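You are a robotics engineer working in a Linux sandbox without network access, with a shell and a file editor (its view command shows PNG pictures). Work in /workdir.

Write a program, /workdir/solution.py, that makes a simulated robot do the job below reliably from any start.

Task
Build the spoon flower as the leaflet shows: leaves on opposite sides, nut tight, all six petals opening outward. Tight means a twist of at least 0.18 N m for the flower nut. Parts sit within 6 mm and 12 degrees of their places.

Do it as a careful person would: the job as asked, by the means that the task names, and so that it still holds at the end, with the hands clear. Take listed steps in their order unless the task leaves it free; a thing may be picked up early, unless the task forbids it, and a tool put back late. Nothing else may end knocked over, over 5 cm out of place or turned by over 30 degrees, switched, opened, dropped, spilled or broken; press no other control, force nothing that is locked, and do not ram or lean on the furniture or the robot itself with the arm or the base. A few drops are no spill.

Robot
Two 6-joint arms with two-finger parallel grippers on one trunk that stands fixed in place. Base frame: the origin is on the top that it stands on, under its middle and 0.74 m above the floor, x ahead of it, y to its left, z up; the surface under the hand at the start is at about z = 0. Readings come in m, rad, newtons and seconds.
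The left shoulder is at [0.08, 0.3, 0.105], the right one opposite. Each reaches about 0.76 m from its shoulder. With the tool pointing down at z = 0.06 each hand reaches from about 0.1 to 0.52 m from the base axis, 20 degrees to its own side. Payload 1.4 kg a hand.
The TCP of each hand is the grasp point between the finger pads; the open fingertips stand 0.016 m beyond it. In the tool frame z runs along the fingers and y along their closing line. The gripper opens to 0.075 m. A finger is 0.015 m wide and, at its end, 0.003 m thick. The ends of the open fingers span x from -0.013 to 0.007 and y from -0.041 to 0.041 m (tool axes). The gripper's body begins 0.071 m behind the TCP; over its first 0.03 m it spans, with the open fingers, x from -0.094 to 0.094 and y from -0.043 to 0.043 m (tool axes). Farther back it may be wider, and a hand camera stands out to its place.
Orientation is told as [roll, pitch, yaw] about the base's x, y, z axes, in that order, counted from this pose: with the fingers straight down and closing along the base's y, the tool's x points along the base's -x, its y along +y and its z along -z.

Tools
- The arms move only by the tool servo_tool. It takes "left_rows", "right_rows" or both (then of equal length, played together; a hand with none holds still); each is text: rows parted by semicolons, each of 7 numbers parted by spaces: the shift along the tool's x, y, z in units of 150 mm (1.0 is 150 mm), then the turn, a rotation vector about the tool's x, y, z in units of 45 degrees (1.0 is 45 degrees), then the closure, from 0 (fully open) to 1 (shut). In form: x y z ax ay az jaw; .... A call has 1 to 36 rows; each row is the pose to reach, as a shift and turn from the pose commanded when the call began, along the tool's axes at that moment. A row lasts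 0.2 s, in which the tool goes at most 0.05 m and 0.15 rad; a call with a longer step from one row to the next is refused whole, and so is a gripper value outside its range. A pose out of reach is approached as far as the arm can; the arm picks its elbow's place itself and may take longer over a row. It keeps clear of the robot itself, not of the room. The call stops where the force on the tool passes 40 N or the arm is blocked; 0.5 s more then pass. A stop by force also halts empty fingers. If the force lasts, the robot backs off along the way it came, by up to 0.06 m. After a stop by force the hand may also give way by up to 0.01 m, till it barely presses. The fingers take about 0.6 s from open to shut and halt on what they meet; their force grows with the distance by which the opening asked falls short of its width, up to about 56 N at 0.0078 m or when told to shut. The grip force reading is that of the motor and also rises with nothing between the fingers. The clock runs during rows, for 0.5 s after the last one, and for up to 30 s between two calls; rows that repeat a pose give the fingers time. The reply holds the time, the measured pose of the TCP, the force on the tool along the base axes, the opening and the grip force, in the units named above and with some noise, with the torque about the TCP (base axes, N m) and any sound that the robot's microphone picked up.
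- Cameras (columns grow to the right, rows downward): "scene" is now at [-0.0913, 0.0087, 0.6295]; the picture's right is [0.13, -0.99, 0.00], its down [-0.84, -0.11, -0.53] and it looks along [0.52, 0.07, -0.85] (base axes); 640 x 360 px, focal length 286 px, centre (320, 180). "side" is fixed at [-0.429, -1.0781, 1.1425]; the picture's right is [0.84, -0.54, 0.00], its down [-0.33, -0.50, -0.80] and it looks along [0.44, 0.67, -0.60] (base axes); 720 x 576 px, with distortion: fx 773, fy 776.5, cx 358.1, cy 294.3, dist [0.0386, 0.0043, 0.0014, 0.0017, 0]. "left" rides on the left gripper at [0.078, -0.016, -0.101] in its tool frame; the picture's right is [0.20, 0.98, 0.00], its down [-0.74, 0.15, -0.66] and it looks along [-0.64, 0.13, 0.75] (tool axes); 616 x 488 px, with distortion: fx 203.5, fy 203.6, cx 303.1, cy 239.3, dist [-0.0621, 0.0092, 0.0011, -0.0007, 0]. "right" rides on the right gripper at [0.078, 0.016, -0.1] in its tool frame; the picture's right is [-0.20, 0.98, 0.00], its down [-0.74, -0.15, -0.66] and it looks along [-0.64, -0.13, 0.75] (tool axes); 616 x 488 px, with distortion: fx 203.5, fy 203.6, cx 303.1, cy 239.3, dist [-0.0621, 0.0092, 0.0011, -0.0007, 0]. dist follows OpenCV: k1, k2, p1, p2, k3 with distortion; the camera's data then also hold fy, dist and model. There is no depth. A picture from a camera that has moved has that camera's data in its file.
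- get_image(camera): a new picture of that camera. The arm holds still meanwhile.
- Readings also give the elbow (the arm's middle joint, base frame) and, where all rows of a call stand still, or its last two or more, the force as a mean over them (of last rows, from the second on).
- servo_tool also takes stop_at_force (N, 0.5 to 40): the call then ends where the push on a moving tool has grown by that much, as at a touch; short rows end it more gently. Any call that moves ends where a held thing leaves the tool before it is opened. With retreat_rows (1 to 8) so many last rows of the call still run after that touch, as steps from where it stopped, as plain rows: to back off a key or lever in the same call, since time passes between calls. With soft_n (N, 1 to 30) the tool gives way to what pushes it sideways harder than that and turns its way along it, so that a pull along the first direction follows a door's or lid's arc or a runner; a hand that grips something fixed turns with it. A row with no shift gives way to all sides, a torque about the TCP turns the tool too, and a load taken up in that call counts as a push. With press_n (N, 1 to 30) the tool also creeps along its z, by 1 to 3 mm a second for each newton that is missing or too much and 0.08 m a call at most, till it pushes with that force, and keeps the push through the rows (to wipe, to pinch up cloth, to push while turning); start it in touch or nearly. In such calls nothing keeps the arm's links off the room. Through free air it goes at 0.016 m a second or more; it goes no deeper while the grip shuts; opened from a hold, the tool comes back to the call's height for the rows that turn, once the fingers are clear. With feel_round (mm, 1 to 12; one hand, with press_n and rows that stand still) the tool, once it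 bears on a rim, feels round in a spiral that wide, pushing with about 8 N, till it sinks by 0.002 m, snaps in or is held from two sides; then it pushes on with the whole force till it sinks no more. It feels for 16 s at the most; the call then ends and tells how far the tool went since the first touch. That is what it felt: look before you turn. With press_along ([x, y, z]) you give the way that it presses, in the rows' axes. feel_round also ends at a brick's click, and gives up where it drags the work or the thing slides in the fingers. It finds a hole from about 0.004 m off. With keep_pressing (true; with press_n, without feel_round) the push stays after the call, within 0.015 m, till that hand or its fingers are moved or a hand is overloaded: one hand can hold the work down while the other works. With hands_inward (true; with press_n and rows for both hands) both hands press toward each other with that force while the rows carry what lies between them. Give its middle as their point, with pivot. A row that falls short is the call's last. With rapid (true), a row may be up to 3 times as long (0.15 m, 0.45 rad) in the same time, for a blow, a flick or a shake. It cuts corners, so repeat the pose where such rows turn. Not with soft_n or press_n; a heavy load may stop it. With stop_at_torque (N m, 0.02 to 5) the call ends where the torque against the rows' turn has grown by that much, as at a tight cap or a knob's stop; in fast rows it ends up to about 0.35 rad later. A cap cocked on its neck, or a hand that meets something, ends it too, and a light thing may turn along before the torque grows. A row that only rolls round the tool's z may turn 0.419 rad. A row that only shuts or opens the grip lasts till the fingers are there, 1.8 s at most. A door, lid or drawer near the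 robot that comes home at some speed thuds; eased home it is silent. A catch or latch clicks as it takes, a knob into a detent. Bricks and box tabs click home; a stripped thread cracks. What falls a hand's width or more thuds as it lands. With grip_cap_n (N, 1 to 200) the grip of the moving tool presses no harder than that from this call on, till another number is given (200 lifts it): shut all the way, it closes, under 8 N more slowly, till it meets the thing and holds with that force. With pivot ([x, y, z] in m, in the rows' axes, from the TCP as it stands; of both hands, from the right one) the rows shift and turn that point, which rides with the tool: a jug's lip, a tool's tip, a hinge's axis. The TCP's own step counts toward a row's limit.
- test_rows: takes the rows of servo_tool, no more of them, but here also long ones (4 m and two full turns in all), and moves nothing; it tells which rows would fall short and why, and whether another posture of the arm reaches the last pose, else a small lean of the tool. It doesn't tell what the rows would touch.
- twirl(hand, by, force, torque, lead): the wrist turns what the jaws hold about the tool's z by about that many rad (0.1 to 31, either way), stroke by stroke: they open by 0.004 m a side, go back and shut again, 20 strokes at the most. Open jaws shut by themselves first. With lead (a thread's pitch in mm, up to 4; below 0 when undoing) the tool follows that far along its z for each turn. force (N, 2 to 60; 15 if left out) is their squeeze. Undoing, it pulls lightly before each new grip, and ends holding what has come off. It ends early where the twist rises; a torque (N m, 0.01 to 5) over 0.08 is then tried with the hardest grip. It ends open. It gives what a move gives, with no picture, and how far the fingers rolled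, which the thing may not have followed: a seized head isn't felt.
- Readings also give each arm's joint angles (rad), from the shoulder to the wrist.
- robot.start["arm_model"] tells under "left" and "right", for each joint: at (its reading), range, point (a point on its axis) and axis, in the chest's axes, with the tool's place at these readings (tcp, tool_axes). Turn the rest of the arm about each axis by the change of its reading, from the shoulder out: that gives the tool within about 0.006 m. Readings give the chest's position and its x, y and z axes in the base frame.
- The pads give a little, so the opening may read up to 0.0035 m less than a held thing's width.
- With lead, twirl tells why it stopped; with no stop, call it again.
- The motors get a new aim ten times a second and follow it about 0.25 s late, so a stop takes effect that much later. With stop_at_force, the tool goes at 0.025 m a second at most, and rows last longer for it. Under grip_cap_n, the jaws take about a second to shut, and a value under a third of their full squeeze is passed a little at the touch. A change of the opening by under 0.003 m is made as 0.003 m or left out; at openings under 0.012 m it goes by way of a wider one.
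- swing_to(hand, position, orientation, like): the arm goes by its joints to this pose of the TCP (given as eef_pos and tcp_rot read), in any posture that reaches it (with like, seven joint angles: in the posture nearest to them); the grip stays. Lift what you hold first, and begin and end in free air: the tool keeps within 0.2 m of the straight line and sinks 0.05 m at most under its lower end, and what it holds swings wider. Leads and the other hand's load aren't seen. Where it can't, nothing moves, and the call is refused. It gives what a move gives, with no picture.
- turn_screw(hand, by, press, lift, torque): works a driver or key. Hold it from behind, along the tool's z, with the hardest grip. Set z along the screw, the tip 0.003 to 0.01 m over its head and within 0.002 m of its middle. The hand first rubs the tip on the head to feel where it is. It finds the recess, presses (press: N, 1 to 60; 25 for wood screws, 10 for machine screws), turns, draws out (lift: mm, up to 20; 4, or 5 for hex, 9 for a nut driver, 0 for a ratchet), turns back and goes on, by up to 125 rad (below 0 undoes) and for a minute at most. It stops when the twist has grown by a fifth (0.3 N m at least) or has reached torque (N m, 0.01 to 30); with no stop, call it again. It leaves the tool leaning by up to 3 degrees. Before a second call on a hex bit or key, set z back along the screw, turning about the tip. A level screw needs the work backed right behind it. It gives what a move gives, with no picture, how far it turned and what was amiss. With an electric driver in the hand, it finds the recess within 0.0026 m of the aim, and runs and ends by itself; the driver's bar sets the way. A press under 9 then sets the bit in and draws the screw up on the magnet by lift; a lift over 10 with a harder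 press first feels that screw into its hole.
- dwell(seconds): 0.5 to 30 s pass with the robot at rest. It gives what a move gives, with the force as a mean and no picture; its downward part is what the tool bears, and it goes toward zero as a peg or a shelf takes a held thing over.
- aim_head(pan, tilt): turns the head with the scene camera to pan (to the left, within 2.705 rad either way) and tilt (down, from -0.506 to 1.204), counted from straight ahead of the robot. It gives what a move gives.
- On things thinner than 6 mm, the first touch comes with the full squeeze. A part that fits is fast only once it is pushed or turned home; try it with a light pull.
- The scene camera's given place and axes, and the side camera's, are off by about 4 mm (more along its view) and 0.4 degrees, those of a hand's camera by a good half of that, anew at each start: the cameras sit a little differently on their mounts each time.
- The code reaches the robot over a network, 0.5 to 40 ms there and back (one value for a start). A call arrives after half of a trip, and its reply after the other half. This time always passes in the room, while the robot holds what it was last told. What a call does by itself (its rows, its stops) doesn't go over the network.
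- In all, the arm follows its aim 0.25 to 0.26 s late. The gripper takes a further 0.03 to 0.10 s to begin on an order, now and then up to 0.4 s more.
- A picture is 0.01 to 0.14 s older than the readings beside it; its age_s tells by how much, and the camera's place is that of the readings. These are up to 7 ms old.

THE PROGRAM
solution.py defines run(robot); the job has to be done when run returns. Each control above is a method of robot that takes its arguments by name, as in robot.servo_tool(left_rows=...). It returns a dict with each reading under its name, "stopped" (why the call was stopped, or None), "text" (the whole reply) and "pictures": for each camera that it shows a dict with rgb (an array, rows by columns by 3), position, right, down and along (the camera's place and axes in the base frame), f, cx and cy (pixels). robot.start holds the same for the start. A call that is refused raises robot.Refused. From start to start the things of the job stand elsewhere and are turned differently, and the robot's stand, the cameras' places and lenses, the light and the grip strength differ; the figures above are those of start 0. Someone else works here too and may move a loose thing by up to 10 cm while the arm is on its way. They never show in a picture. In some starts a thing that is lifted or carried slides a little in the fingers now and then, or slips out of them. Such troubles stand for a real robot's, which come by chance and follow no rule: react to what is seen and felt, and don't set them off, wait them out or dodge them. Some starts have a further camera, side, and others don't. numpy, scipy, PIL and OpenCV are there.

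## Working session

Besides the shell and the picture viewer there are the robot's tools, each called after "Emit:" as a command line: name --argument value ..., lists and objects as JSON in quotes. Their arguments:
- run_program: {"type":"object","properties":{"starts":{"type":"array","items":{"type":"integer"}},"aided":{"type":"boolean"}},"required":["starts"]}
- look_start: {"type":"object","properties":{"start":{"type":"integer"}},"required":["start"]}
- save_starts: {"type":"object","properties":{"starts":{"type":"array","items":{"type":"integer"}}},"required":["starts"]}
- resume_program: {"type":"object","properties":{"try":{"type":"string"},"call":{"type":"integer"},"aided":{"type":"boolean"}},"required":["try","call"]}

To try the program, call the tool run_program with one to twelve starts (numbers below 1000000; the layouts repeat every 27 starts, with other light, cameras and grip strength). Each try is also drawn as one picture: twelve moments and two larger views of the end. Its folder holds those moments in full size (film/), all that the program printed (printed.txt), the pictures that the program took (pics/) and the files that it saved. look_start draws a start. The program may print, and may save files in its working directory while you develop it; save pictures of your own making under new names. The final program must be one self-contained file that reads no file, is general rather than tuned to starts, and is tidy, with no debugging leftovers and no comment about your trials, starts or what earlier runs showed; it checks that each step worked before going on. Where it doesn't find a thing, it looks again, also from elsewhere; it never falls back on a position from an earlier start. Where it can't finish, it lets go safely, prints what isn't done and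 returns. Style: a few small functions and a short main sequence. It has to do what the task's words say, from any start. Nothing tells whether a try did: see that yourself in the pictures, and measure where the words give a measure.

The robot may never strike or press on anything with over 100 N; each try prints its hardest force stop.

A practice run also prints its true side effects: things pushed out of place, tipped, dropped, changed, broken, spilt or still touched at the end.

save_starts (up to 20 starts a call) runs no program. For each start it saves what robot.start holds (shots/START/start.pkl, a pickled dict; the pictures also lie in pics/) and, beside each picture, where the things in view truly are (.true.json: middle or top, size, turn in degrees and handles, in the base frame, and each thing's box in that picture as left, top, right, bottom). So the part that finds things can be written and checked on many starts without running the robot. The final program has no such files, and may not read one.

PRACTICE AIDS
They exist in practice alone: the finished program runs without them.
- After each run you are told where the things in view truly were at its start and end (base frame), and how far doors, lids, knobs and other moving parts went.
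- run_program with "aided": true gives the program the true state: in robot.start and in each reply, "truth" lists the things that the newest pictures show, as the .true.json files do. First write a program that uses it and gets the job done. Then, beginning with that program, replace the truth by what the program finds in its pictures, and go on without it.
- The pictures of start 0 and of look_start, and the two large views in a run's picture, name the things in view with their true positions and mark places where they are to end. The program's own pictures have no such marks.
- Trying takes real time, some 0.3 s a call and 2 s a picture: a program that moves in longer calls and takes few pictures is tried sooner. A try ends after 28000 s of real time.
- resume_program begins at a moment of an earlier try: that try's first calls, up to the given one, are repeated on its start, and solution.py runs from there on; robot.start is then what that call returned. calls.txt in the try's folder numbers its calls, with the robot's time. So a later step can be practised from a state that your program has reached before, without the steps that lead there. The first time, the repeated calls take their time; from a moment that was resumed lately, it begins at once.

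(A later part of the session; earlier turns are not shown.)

View /workdir/v/a.png

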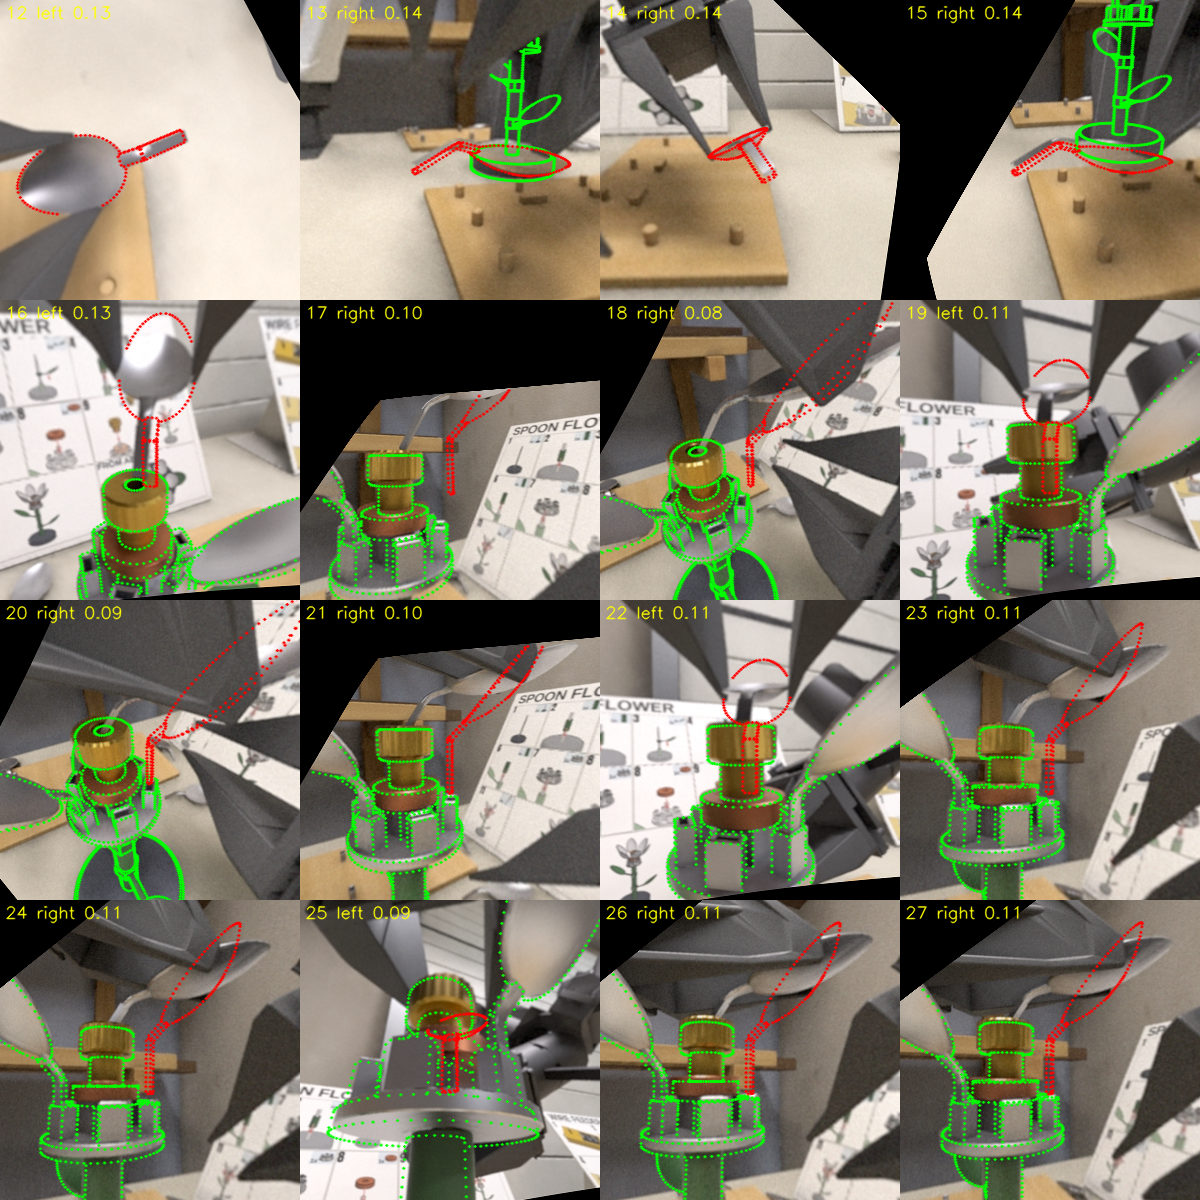

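```bash
cd /workdir; wc -l src/*.py; cat build.py; cat dev2.py; cat x1.py
```

```text
  144 src/a_base.py
   94 src/b_camera.py
  124 src/c_shapes.py
  150 src/d_fit.py
  114 src/e_arm.py
  121 src/f_room.py
  114 src/g_world.py
  133 src/h_grasp.py
  147 src/i_find.py
  210 src/j_survey.py
  190 src/k_pick.py
  239 src/l_mount.py
   52 src/m_main.py
 1832 total
import glob,sys
def text(extra=''):
    return '\n\n'.join(open(f).read() for f in sorted(glob.glob('/workdir/src/*.py')))+extra
if __name__=='__main__':
    extra=''.join('\n\n'+open(f).read() for f in sys.argv[1:])
    open('/workdir/solution.py','w').write(text(extra))
"""dev harness, appended to the program for aided runs"""
import sys,pickle,os,time,traceback; sys.path.insert(0,'/workdir')
np.set_printoptions(precision=2,suppress=True,linewidth=200)
NAME={'stem sleeve':'sleeve','spoon leaf':'leaf','petal holder':'holder','centre disc':'disc','flower nut':'nut','spoon petal':'petal','flower stand':'stand','stem parts board':'stem board','petal board':'petal board'}
REC=[];TRUTH={};T0=time.time();LOG=open('log.txt','w',buffering=1); NCALL=[0]; WORLD=[]; LAST={}; U6=np.array([MM]*3+[DEG]*3); FITS=[]
def log(*a): print(f'{time.time()-T0:5.0f} c{NCALL[0]} v{len(REC)}',*a,file=LOG)
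class Spy:
    def __init__(s,r): s.r=r
    def __getattr__(s,k):
        f=getattr(s.r,k)
        if not callable(f) or k=='Refused': return f
        def g(**a):
            NCALL[0]+=1; r=f(**a); LAST[k]=r
            if k=='get_image':
                s.truth=r.get('truth',[])
                for t in s.truth: TRUTH[t['name'],tuple(t['centre'])]=dict(t,n=len(REC))
            elif r.get('stopped') or any('out of reach' in key for key in r):
                log('STOP',k,r.get('stopped'),{key:r[key] for key in r if 'reach' in key or 'force' in key or 'torque' in key},[x.q/DEG for x in WORLD[0].arms] if WORLD else '')
                pickle.dump((a,{key:r[key] for key in r if key!='pictures'},[x.command for x in WORLD[0].arms] if WORLD else None),open(f'stop{NCALL[0]}.pkl','wb'))
            return r
        return g
_init=View.__init__
def _hook(s,p,a,b):
    _init(s,p,a,b); s.n=len(REC); REC.append(1)
    pickle.dump((dict(p,rgb=cv2.imencode('.png',p['rgb'])[1]),a and (a.side,a.play.copy(),a.gap),b,a and a.errors,WORLD and state(WORLD[0],False)),open(f'view{s.n}.pkl','wb'))
View.__init__=_hook
_winit=World.__init__
def _whook(s,robot): _winit(s,Spy(robot)); WORLD[:]=[s]
World.__init__=_whook
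def safe(f,*a,**k):
    try: f and f(*a,**k)
    except Exception as e: log('hook error',repr(e),traceback.extract_tb(e.__traceback__)[-1].lineno)
def around(name,before=None,after=None):
    g=globals()[name]
    def h(*a,**k):
        t=time.time(); safe(before,*a,**k)
        try: r=g(*a,**k)
        except Failed as e:
            if not hasattr(e,'told'): e.told=1; log('FAILED in',name,e,[f.name for f in traceback.extract_tb(e.__traceback__)][1:],fits(),np.array(LAST.get('lag',[])))
            raise
        safe(after,r,time.time()-t,*a,**k); return r
    globals()[name]=h
def after(name,f): around(name,None,f)
def state(w,full=True): return dict(errors=[a.errors for a in w.arms],end=w.end,clutter=w.clutter if full else None,parts=[(p.kind,p.T,p.score,p.arm and p.arm.side,p.hold,p.width) for p in w.parts],built=dict(w.built),tight=w.tight,truth=list(TRUTH.values()) if full else getattr(w.robot,'truth',None) if 'truth' in w.robot.__dict__ else None,views=len(REC),q=[a.q for a in w.arms],gap=[a.gap for a in w.arms],play=[a.play for a in w.arms],jaw=[a.jaw for a in w.arms],bias=[a.bias for a in w.arms],call=NCALL[0])
def dump(name): pickle.dump(state(WORLD[0]),open(f'{name}.pkl','wb'))
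def restore(robot,file,AT=0):
    S=pickle.load(open(file,'rb')); w=World(robot); w.end=S['end']; w.limits[1,1]=w.end+0.045; w.clutter=S['clutter']; w.tight=S['tight']; w.parts=[]
    for a,e,j,b,p in zip(w.arms,S['errors'],S['jaw'],S['bias'],S['play']): a.errors,a.jaw,a.bias,a.play=e,j,b,p
    for k,T,s,side,hold,width in S['parts']:
        p=Part(k,T,s); p.arm,p.hold,p.width=side and getattr(w,side),hold,width; w.parts.append(p)
    w.stand=w.parts[0]
    for k,T in S['built'].items(): w.record(k,w.stand.T@T)
    NCALL[0]+=AT or S['call']; return w
def tr(kind,p):
    T=[t for t in TRUTH.values() if NAME.get(t['name'])==kind]; new=[t for t in T if t['n']>=len(REC)-1 and norm(p-t['centre'])<0.03]
    return min(new or T,key=lambda t:norm(p-t['centre']),default=dict(centre=[0,0,0],yaw=0,tilt=0))
def offset(w): return (apply(w.stand.T,[0,0,0.0945])[0]-tr('stand',w.stand.T[:3,3])['centre'])
def versus(kind,T):
    m=apply(T,SHAPES[kind].points); m=apply(T,SHAPES[kind].middle)[0]; t=tr(kind,m)
    return f"true-seen {(t['centre']-m+offset(WORLD[0]))/MM} yaw {t['yaw']}/{heading(T[:3,0])/DEG:.0f} tilt {t['tilt']}/{np.arccos(T[2,2].clip(-1,1))/DEG:.1f}"
def report(w):
    off=np.mean([(p.middle-tr(p.kind,p.middle)['centre'])*[1,1,0] for p in w.parts[:3]],0); out=[]
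    for p in w.parts[3:]:
        t=tr(p.kind,p.middle); out.append(f"{p.kind[:2]}{p.score*100:.0f}/{norm(p.middle-off-t['centre'])/MM:.0f}/{np.arccos(p.T[2,2].clip(-1,1))/DEG-t['tilt']:.0f}")
    return f"stand {w.stand.T[:3,3]/MM} yaw {heading(w.stand.T[:3,0])/DEG:.0f} "+' '.join(out)
def fits(n=8):
    s=' '.join(f'{x*100:.0f}' for x in FITS[-n:]); FITS.clear(); return '['+s+']'
def tilt(T): return round(float(np.arccos(-T[2,2].clip(-1,1))/DEG))
after('fit',lambda r,*a,**k:FITS.append(r[1].mean()))
after('look_closer',lambda r,t,w,p,*a:log('   closer',[(v.n,v.arm.side[0],round(float(norm(v.eye-p)),2)) for v in r],round(t)))
after('find_fixtures',lambda r,t,*a:log('   fixtures',round(t)))
after('find_parts',lambda r,t,w,v,k,*a:log('   found',k,np.array([p.score for p in w.loose(k)]),round(t)))
after('survey',lambda r,t,w:(log('SURVEY',report(w),round(t)),dump(f'survey{len(w.built)}')))
around('mount',lambda w,s:(dump(f'mount{s}'),log('MOUNT',s,STEPS[s][0])),lambda r,t,*a:log('  mounted',round(t)))
around('tighten',lambda w:(dump('tighten'),log('TIGHTEN')),lambda r,t,*a:log('  tight',round(t)))
around('take',lambda w,a,p,c:log('  take',a.side,p.kind,p.middle/MM,'tilt',tilt(p.T@c.poses[0]),'rel',tilt(c.poses[0]),'merit',round(c.best/MM,1)))
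def _before_close(w,a,p,pose,width): FITS.clear(); LAST['T']=p.T
around('close_on',_before_close,lambda r,t,w,a,p,pose,width:log('   closed',fits(),'gap',round(a.gap/MM,1),'moved',untwist(inv(LAST['T'])@a.pose@p.hold)/U6,'miss',(p.hold@pose)[:3,3]/MM))
around('put',lambda w,a,place:log('  put',a.side,place[:3,3]/MM))
around('hand_over',lambda *a:(dump(f'over{len(WORLD[0].built)}'),log('  hand over')))
after('meeting',lambda r,t,*a:log('   meeting',r[0][:3,3]/MM,'rel',tilt(r[1]),round(t)))
after('better_place',lambda r,t,*a:log('  better place',r[0].side,round(t)))
around('enter',lambda w,p,seat:(dump(f'enter{len(w.built)}'),LAST.update(seat=seat),log('  enter',w.left.q/DEG)))
def _before_measure(w,p,posts): FITS.clear(); LAST['hold']=p.hold
around('measure',_before_measure,lambda T,t,w,p,posts:log('   measure',fits(),'off',untwist(inv(rim_of(w,p.kind,LAST['seat']))@T)/U6,'hold',(untwist(inv(PAD)@p.hold@inv(LAST['hold'])@PAD)/U6).round(1),versus(p.kind,T)))
around('lower',lambda *a:LAST.pop('lag',0),lambda r,t,w,p,seat:log('  lowered',untwist(inv(seat)@w.left.pose@p.hold)/U6,np.array(LAST.pop('lag',[]))))
around('confirm',lambda *a:FITS.clear(),lambda r,t,w,s,seat:log('  confirm',s,r,fits(),untwist(inv(seat)@w.stand.T@w.built[s])/U6 if r else '',versus(STEPS[s][0],seat)))
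around('inspect',lambda w,p:(FITS.clear(),LAST.update(hold=p.hold)),lambda r,t,w,p:log('  inspect',fits(9),'hold',(untwist(inv(PAD)@p.hold@inv(LAST['hold'])@PAD)/U6).round(1),versus(p.kind,w.left.pose@p.hold),round(t)))
def _put_after(r,t,w,a,place): pass
for _n in 'put_away','free_hands','review','fetch': around(_n)
_glide,_press=Arm.glide,Arm.press
def _ghook(s,start,end,*a,**k):
    _glide(s,start,end,*a,**k)
    if sys._getframe(1).f_code.co_name in('lower',): LAST.setdefault('lag',[]).append(round((s.pose-end)[2,3]/MM,1))
def _phook(s,T,point,force):
    _press(s,T,point,force); log('     press',force,((s.pose-T)[:3,3]/MM).round(1))
Arm.glide,Arm.press=_ghook,_phook
def add_missing(w,kind,file):
    """dev: add parts that the survey missed from the truth"""
    S=pickle.load(open(file,'rb')); st=[t for t in S['truth'] if t['name']=='flower stand'][0]; off=(w.stand.T[:3,3]-st['centre'])*[1,1,0]+[0,0,1.5*MM]; known=[apply(T,SHAPES[k].middle)[0] for k,T,*_ in S['parts'] if k==kind]
    for t in S['truth']:
        if NAME.get(t['name'])==kind and all(norm(k-t['centre'])>0.015 for k in known):
            known.append(np.array(t['centre'])); w.parts.append(Part(kind,shift(*(t['centre']+off))@turn('z',t['yaw']*DEG)@turn('y',t['tilt']*DEG)@shift(*-SHAPES[kind].middle))); log('added',t['centre'])
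            w.clutter=w.clutter[cKDTree(apply(w.parts[-1].T,SHAPES[kind].skin)[:,:2]).query(w.clutter[:,:2])[0]>0.015]
def run(robot):
    world=restore(robot,'/workdir/runs/045_start25/ready.pkl',986); arm=world.left; part=world.held(arm); seat=world.seat(8); add_missing(world,'petal','/workdir/runs/041_start25/survey0.pkl')
    try:
        arm.grip(0,200); enter(world,part,seat); lower(world,part,seat); pose=arm.pose; world.parts.remove(part); arm.grip(release_gap('petal',part.width)); arm.glide(pose,pose@BACK,5*MM); confirm(world,8,seat)
        for step in range(9,14): mount(world,step)
        free_hands(world)
    except Failed as e: print('Trouble',e)
    dump('end'); print(round(time.time()-T0),len(REC))
```

```bash
cd /workdir; cat src/a_base.py src/b_camera.py src/c_shapes.py
```

```text
"""Builds the spoon flower of the leaflet."""
import contextlib
import copy
import functools
import itertools
import operator

import cv2
import numpy as np
from scipy import ndimage
from scipy.linalg import block_diag
from scipy.spatial import ConvexHull, cKDTree
from scipy.spatial.transform import Rotation

MM, DEG = 0.001, np.pi / 180
RNG = np.random.default_rng(0)


class Failed(Exception):
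    """A step did not work."""


class Blocked(Failed):
    """There is no free way."""


# ---------------------------------------------------------------- poses: 4 x 4 matrices or stacks of them

def shift(x=0.0, y=0.0, z=0.0):
    xyz = np.stack(np.broadcast_arrays(x, y, z), -1)
    T = np.tile(np.eye(4), xyz.shape[:-1] + (1, 1))
    T[..., :3, 3] = xyz
    return T


def turn(axis, angle):
    i, j = {"x": (1, 2), "y": (2, 0), "z": (0, 1)}[axis]
    T = np.tile(np.eye(4), np.shape(angle) + (1, 1))
    T[..., i, i] = T[..., j, j] = np.cos(angle)
    T[..., j, i], T[..., i, j] = np.sin(angle), -np.sin(angle)
    return T


def twist(v):
    """The pose with shift v[:3] and rotation vector v[3:]."""
    T = shift(*v[:3])
    T[:3, :3] = Rotation.from_rotvec(v[3:]).as_matrix()
    return T


def untwist(T):
    return np.r_[T[:3, 3], Rotation.from_matrix(T[:3, :3]).as_rotvec()]


def adjoint(T):
    """The matrix that turns small twists in that frame into twists in the base frame."""
    R = T[:3, :3]
    return np.block([[R, np.cross(T[:3, 3], R.T).T], [np.zeros((3, 3)), R]])


def apply(T, points):
    return np.atleast_2d(points) @ np.swapaxes(T[..., :3, :3], -1, -2) + T[..., None, :3, 3]


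def unit(v):
    return v / (np.linalg.norm(v, axis=-1, keepdims=True) + 1e-12)


def wrap(angle, period=2 * np.pi):
    return (angle + period / 2) % period - period / 2


def heading(v):
    return np.arctan2(v[..., 1], v[..., 0])


inv, norm, first = np.linalg.inv, np.linalg.norm, operator.itemgetter(0)
DOWN = turn("y", np.pi)


def pointing(yaw, tilt):
    """A hand with level closing line whose fingers lean from straight down toward yaw."""
    return turn("z", yaw) @ turn("y", -np.asarray(tilt)) @ DOWN


# ---------------------------------------------------------------- kinematics

SHOULDER = {"left": np.array([0.06, 0.3, 0.105]), "right": np.array([0.06, -0.3, 0.105])}
LINKS = [shift(x=0.02), shift(z=0.264), shift(-0.06, 0, 0.245), shift(z=0.074), shift(), shift(0.044, 0, 0.1662)]
AXES = "zyyyxz"
LOW = np.array([-2.5, -1.535, 0.55, -1.535, -1.42, -2.059])
HIGH = np.array([2.5, 2.059, 3.054, 1.535, 1.42, 2.059])


def frames(side, q):
    """The frames of the six joints and of the tool."""
    T, out = shift(*SHOULDER[side]), []
    for j in range(6):
        out.append(T @ turn(AXES[j], q[..., j]))
        T = out[-1] @ LINKS[j]
    return out + [T]


def forward(side, q):
    return frames(side, q)[-1]


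def backward(side, T):
    """Joint angles for tool poses; out of reach they lie outside the limits."""
    wrist = (T @ inv(LINKS[5]))[..., :3, 3] - SHOULDER[side]
    base = heading(wrist)
    M = turn("z", -base) @ T
    pitch = wrap(np.arctan2(M[..., 0, 2], M[..., 2, 2]) - 2) + 2
    r = np.hypot(wrist[..., 0], wrist[..., 1]) - 0.02 - 0.074 * np.sin(pitch)
    z = wrist[..., 2] - 0.074 * np.cos(pitch)
    upper, fore = 0.264, np.hypot(0.245, 0.06)
    bend = np.arccos(np.clip((r * r + z * z - upper ** 2 - fore ** 2) / (2 * upper * fore), -1, 1))
    lean = np.arctan2(r, z) - np.arctan2(fore * np.sin(bend), upper + fore * np.cos(bend))
    elbow = bend + np.arctan2(0.06, 0.245)
    return np.stack([base, lean, elbow, pitch - lean - elbow, -np.arcsin(np.clip(M[..., 1, 2], -1, 1)),
                     np.arctan2(M[..., 1, 0], M[..., 1, 1])], -1)


def slack(q):
    """How far the joints are from their limits, and the wrist from the first joint's axis."""
    lean, fore, pitch = np.moveaxis(np.cumsum(q[..., 1:4], -1), -1, 0)
    radius = 0.02 + 0.264 * np.sin(lean) + 0.245 * np.sin(fore) - 0.06 * np.cos(fore) + 0.074 * np.sin(pitch)
    return np.minimum(np.minimum(q - LOW, HIGH - q).min(-1), 5 * (radius - 0.06))


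def jacobian(side, q):
    """The twist of the hand for each joint."""
    return np.array([adjoint(F)[:, 3 + "xyz".index(axis)] for F, axis in zip(frames(side, q), AXES)]).T


def sag(side, q):
    """The pattern in which the joints give under the arm's weight."""
    F = frames(side, q)
    torque = np.zeros(np.shape(q))
    for mass, link, centre in (1.4, 1, (0, 0, 0.13)), (1, 2, (-0.03, 0, 0.12)), (0.8, 4, (0, 0, 0)), (0.8, 5, (0.015, 0, 0.08)):
        for j in range(1, link + 1):
            lever = apply(F[link], centre)[..., 0, :] - F[j][..., :3, 3]
            torque[..., j] -= 9.81 * mass * np.cross(F[j][..., :3, "xyz".index(AXES[j])], lever)[..., 2]
    return torque * np.array([0, 0.05, 0.1, 0.25, 0.7, 0]) * DEG
# ---------------------------------------------------------------- cameras

MOUNT = {"left": twist([0.07816, -0.01608, -0.10106, -0.59919, -0.48825, 1.30391]),
         "right": twist([0.07807, 0.01617, -0.10019, -0.51501, -0.63256, 1.68987])}
# An arm's errors: six joint zeros, six plays, the sag, six figures each for its own seat and its camera's.
ERROR_MEAN = np.r_[np.zeros(6), np.array([0.1, 0.03, 0.04, 0.08, 0.2, 0.25]) * DEG, 1.1, 0, 0, 0, 0, -0.8 * DEG, np.zeros(7)]
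ERROR_SPREAD = np.r_[np.array([0.2, 1, 1.2, 2.5, 1.6, 2.2, 0.06, 0.03, 0.04, 0.06, 0.15, 0.2]) * DEG, 0.4,
                     [20 * MM] * 3, [0.4 * DEG] * 3, [2 * MM] * 3, [0.25 * DEG] * 3]
JOINT_NOISE = np.array([0.06, 0.04, 0.05, 0.08, 0.12, 0.15]) * DEG
HOME = np.array([0, 0.431, 1.328, 1.384, 0, 0])     # in this posture the hand's place is read nearly right


def joint_errors(side, q, play):
    """The matrix that turns an arm's errors into true minus read joint angles."""
    return np.c_[np.eye(6), -np.diag(play), sag(side, q), np.zeros((6, 12))]


def hand_motion(side, q, play):
    """The matrix that turns small changes of an arm's errors into the twist of its hand."""
    seat = np.c_[np.zeros((6, 13)), adjoint(shift(*SHOULDER[side])), np.zeros((6, 6))]
    return jacobian(side, q) @ joint_errors(side, q, play) + seat


def error_weight(side):
    """The inverse covariance of an arm's errors."""
    at_home = (adjoint(shift(*-forward(side, HOME)[:3, 3])) @ hand_motion(side, HOME, np.zeros(6)))[:3] / (3 * MM)
    return np.diag(ERROR_SPREAD ** -2) + at_home.T @ at_home


class View:
    """A picture and the pose of its camera."""

    def __init__(self, picture, arm, robot_balls):
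        self.rgb, self.arm = picture["rgb"], arm
        self.smooth = cv2.GaussianBlur(self.rgb.astype(np.float32) + 12, (0, 0), 0.7)
        self.f = np.array([picture["f"], picture.get("fy", picture["f"])])
        self.centre = np.array([picture["cx"], picture["cy"]])
        self.dist = np.array(picture.get("dist", np.zeros(5)), float)
        self.T = shift(*picture["position"])
        self.T[:3, :3] = Rotation.from_matrix(np.c_[picture["right"], picture["down"], picture["along"]]).as_matrix()
        if arm:
            self.q = backward(arm.side, self.T @ inv(MOUNT[arm.side]))
            self.play, self.gap, self.noise = arm.play, arm.gap, np.zeros(6)
            self.place()
        self.open = self.past_robot(robot_balls)

    def past_robot(self, balls):
        """The mask of the pixels in which the robot is not in the way."""
        rows, columns = np.mgrid[2:self.rgb.shape[0]:4, 2:self.rgb.shape[1]:4]
        reach = balls[:, :3] - self.eye
        ahead = self.rays(np.c_[columns.ravel(), rows.ravel()]) @ reach.T
        free = (ahead < np.sqrt(np.maximum((reach ** 2).sum(1) - balls[:, 3] ** 2, 0))).all(1)
        mask = cv2.resize(free.reshape(rows.shape).astype(np.uint8), self.rgb.shape[1::-1])
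        for solid in hand_solids(self.gap) if self.arm else []:
            cv2.fillConvexPoly(mask, cv2.convexHull(self.project(apply(self.hand, solid.points)).astype(np.int32)), 0)
        return cv2.erode(mask, np.ones((7, 7)), borderValue=0)

    def place(self):
        errors = joint_errors(self.arm.side, self.q, self.play) @ self.arm.errors
        self.hand = self.arm.base @ forward(self.arm.side, self.q + errors + self.noise)
        self.T = self.hand @ self.arm.mount()

    def motion(self):
        """How the camera moves with its arm's errors and with the noise of its own joint angles."""
        return np.c_[hand_motion(self.arm.side, self.q, self.play)[:, :-6], adjoint(self.T), jacobian(self.arm.side, self.q)]

    @property
    def eye(self):
        return self.T[:3, 3]

    def project(self, points):
        """Pixels of points; those behind the camera land outside the picture."""
        P = (points - self.eye) @ self.T[:3, :3]
        z = np.maximum(P[..., 2], 1e-4)
        x, y = np.clip(P[..., 0] / z, -2.5, 2.5), np.clip(P[..., 1] / z, -2.5, 2.5)
        k1, k2, p1, p2, k3 = self.dist
        r = x * x + y * y
        return np.stack([x * k + 2 * p1 * x * y + p2 * (r + 2 * x * x),
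                         y * k + 2 * p2 * x * y + p1 * (r + 2 * y * y)], -1) * self.f + self.centre

    def flat(self, pixels):
        """Pixels as undistorted points at unit depth."""
        points = ((pixels - self.centre) / self.f).reshape(-1, 1, 2)
        return cv2.undistortPointsIter(points, np.eye(3), self.dist, None, None, (3, 30, 1e-9))[:, 0]

    def rays(self, pixels):
        return unit(np.c_[self.flat(pixels), np.ones(len(pixels))]) @ self.T[:3, :3].T

    def inside(self, pixels, border=3):
        return ((pixels > border) & (pixels < np.array(self.rgb.shape[1::-1]) - 1 - border)).all(-1)

    def shows(self, pixels):
        return sample(self.open, pixels) > 0
# ---------------------------------------------------------------- shapes, in millimetres

def thin(points, pitch):
    return points[np.unique(np.round(points / pitch), axis=0, return_index=True)[1]]


class Solid:
    """A convex body with points along its edges."""

    def __init__(self, points, pitch=2.0):
        self.points = np.asarray(points, float) * MM
        hull = ConvexHull(self.points)
        self.planes = np.unique(hull.equations.round(7), axis=0)
        rows = []
        for a, (corners, neighbours) in enumerate(zip(hull.simplices, hull.neighbors)):
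            for k, b in enumerate(neighbours):
                if a < b and hull.equations[a, :3] @ hull.equations[b, :3] < 0.99999:
                    p, q = self.points[np.delete(corners, k)]
                    if np.cross(*hull.equations[[a, b], :3]) @ (q - p) < 0:
                        p, q = q, p
                    n = max(1, round(norm(q - p) / (pitch * MM)))
                    rows += [(p + (q - p) * (i + 0.5) / n, unit(q - p), *hull.equations[[a, b], :3]) for i in range(n)]
        self.edges = np.array(rows)

    def skin(self, pitch=2.5 * MM):
        """Points all over the surface."""
        points = []
        for corners in self.points[ConvexHull(self.points).simplices]:
            n = int(norm(corners - np.roll(corners, 1, 0), axis=1).max() / pitch) + 1
            points.append(np.array([(i, j, n - i - j) for i in range(n + 1) for j in range(n + 1 - i)]) / n @ corners)
        return thin(np.vstack(points), pitch)

    def hides(self, eye, points, margin):
        """Which of the points lie behind this body, grown by the margin."""
        height = self.planes[:, :3] @ eye + self.planes[:, 3] - margin
        rate = (points - eye) @ self.planes[:, :3].T
        with np.errstate(divide="ignore", invalid="ignore"):
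            t = -height / rate
        return np.where(rate < 0, t, 0).max(1) < np.where(rate >= 0, t, 1).min(1).clip(max=1)


def box(x, y, z):
    return np.array(list(itertools.product(x, y, z)), float)


def ring(radius, z, n=24, phase=0.0):
    angle = phase + np.arange(n) * 2 * np.pi / n
    return np.c_[radius * np.cos(angle), radius * np.sin(angle), np.full(n, z)]


def drum(radius, low, high, n=24, phase=0.0):
    return np.r_[ring(radius, low, n, phase), ring(radius, high, n, phase)]


FINGER = np.array([(6.5, 0, 16), (-8.5, 0, 16), (6.5, 3, 16), (-8.5, 3, 16), (6.5, 0, -70), (6.5, 23, -70),
                   (-85, 0, -70), (-85, 23, -70)], float)
PALM = Solid(box((-105, 5), (-45, 45), (-110, -68)), 20)
WRIST = Solid(drum(31, -200, -105, 12) - [44, 0, 0], 20)


@functools.lru_cache(64)
def hand_solids(gap):
    finger = FINGER + [0, gap / 2 / MM, 0]
    return [Solid(finger, 20), Solid(finger * [1, -1, 1], 20), PALM, WRIST]


class Shape:
    """A thing: convex solids and the rims of the holes in their tops."""

    def __init__(self, solids, rims=()):
        self.solids, self.rims = [Solid(points) for points in solids], list(rims)
        self.points = np.vstack([s.points for s in self.solids])
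        lids = [Solid(np.r_[rim, rim - [0, 0, 10]], 1.5).edges for rim in rims]
        self.middle = (self.points.min(0) + self.points.max(0)) / 2
        self.skin = np.vstack([s.skin() for s in self.solids])
        self.edges = np.vstack([s.edges for s in self.solids] + [e[(abs(e[:, 1, 2]) < 0.5) & (e[:, 0, 2] > e[:, 0, 2].mean())]
                                                                 for e in lids])

    def near(self, point, radius):
        """The same with only the edges around that point."""
        piece = copy.copy(self)
        piece.edges = self.edges[norm(self.edges[:, 0] - point, axis=1) < radius]
        return piece


def bar(p, q, width, thickness):
    """A bar between two points (x, z)."""
    across = unit(np.array([q[1] - p[1], 0, p[0] - q[0]])) * thickness / 2
    return [np.array([x, y, z]) + side * across for x, z in (p, q) for y in (-width / 2, width / 2) for side in (-1, 1)]


def bowl(frame, length, width, egg):
    """A spoon's bowl with its rim in the frame's x-y plane."""
    x, y, _ = ring(1, 0, 36).T
    rim = np.c_[x * length / 2, y * width / 2 * (1 - egg * x), 0 * x]
    return apply(frame, np.vstack([rim * k - [0, 0, 8.3 * (1 - k ** 2.2)] for k in (1, 0.85, 0.6, 0.25)]) * MM) / MM


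def hexagon(radius, low, high):
    """A six-sided prism with a flat toward x."""
    return drum(radius, low, high, 6, np.pi / 6)


def six(points):
    return list(apply(turn("z", np.arange(6) * np.pi / 3), points))


BOWLS = {"leaf": shift(0.0593, 0, 0.0293) @ turn("y", -32 * DEG), "petal": shift(0.0238, 0, 0.0539) @ turn("y", -50.7 * DEG)}
PEGS = (-110, -55), (-110, 0), (-110, 55), (-50, 55), (20, 55), (100, -45), (100, 40)
SHAPES = {
    "stand": Shape([np.r_[drum(55, 0, 16, 48), ring(52, 20, 48)], hexagon(4.65, 20, 169), np.r_[drum(3.9, 169, 188), ring(3, 189)]]),
    "petal board": Shape([box((-135, 135), (-75, 75), (1.5, 9))]
                         + [box((x - 3, x + 3), (y - 5, y + 5), (10, 22.5)) for x in (-105, -15, 75) for y in (-40, 40)]),
    "stem board": Shape([box((-140, 140), (-85, 85), (1.5, 9))] + [box((x - 12, x + 12), (23, 31), (10, 19.5)) for x in (-50, 20)]
                        + [drum(3.5, 10, 22, 12) + [x, y, 0] for x, y in PEGS]),
    "sleeve": Shape([drum(8, 0, 36)], [ring(5.2, 36)]),
    "leaf": Shape([hexagon(10.4, 0, 12), bar((9, 3.8), (33.5, 12.8), 6, 2), bowl(BOWLS["leaf"], 63.5, 35.7, 0.16)],
                  [ring(4.8, 12, 6, np.pi / 6)]),
    "holder": Shape([drum(26.8, 0, 4.4, 36), hexagon(12.5, 4, 18)] + six(box((17.8, 24.2), (-5.3, 5.3), (4.3, 18.3))),
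                    [ring(4.8, 18, 6, np.pi / 6)]),
    "disc": Shape([drum(15, 0, 8, 36)], [ring(4.5, 8)]),
    "nut": Shape([drum(7.8, 0, 13), np.r_[drum(12.5, 14, 25), drum(11.5, 13, 26)]], [ring(4, 26)]),
    "petal": Shape([box((-1, 1), (-3.2, 3.2), (0, 24.8)), bar((0, 24.8), (7.3, 32.8), 6.2, 1.8), bowl(BOWLS["petal"], 57.7, 36.7, 0.14)]),
}
```

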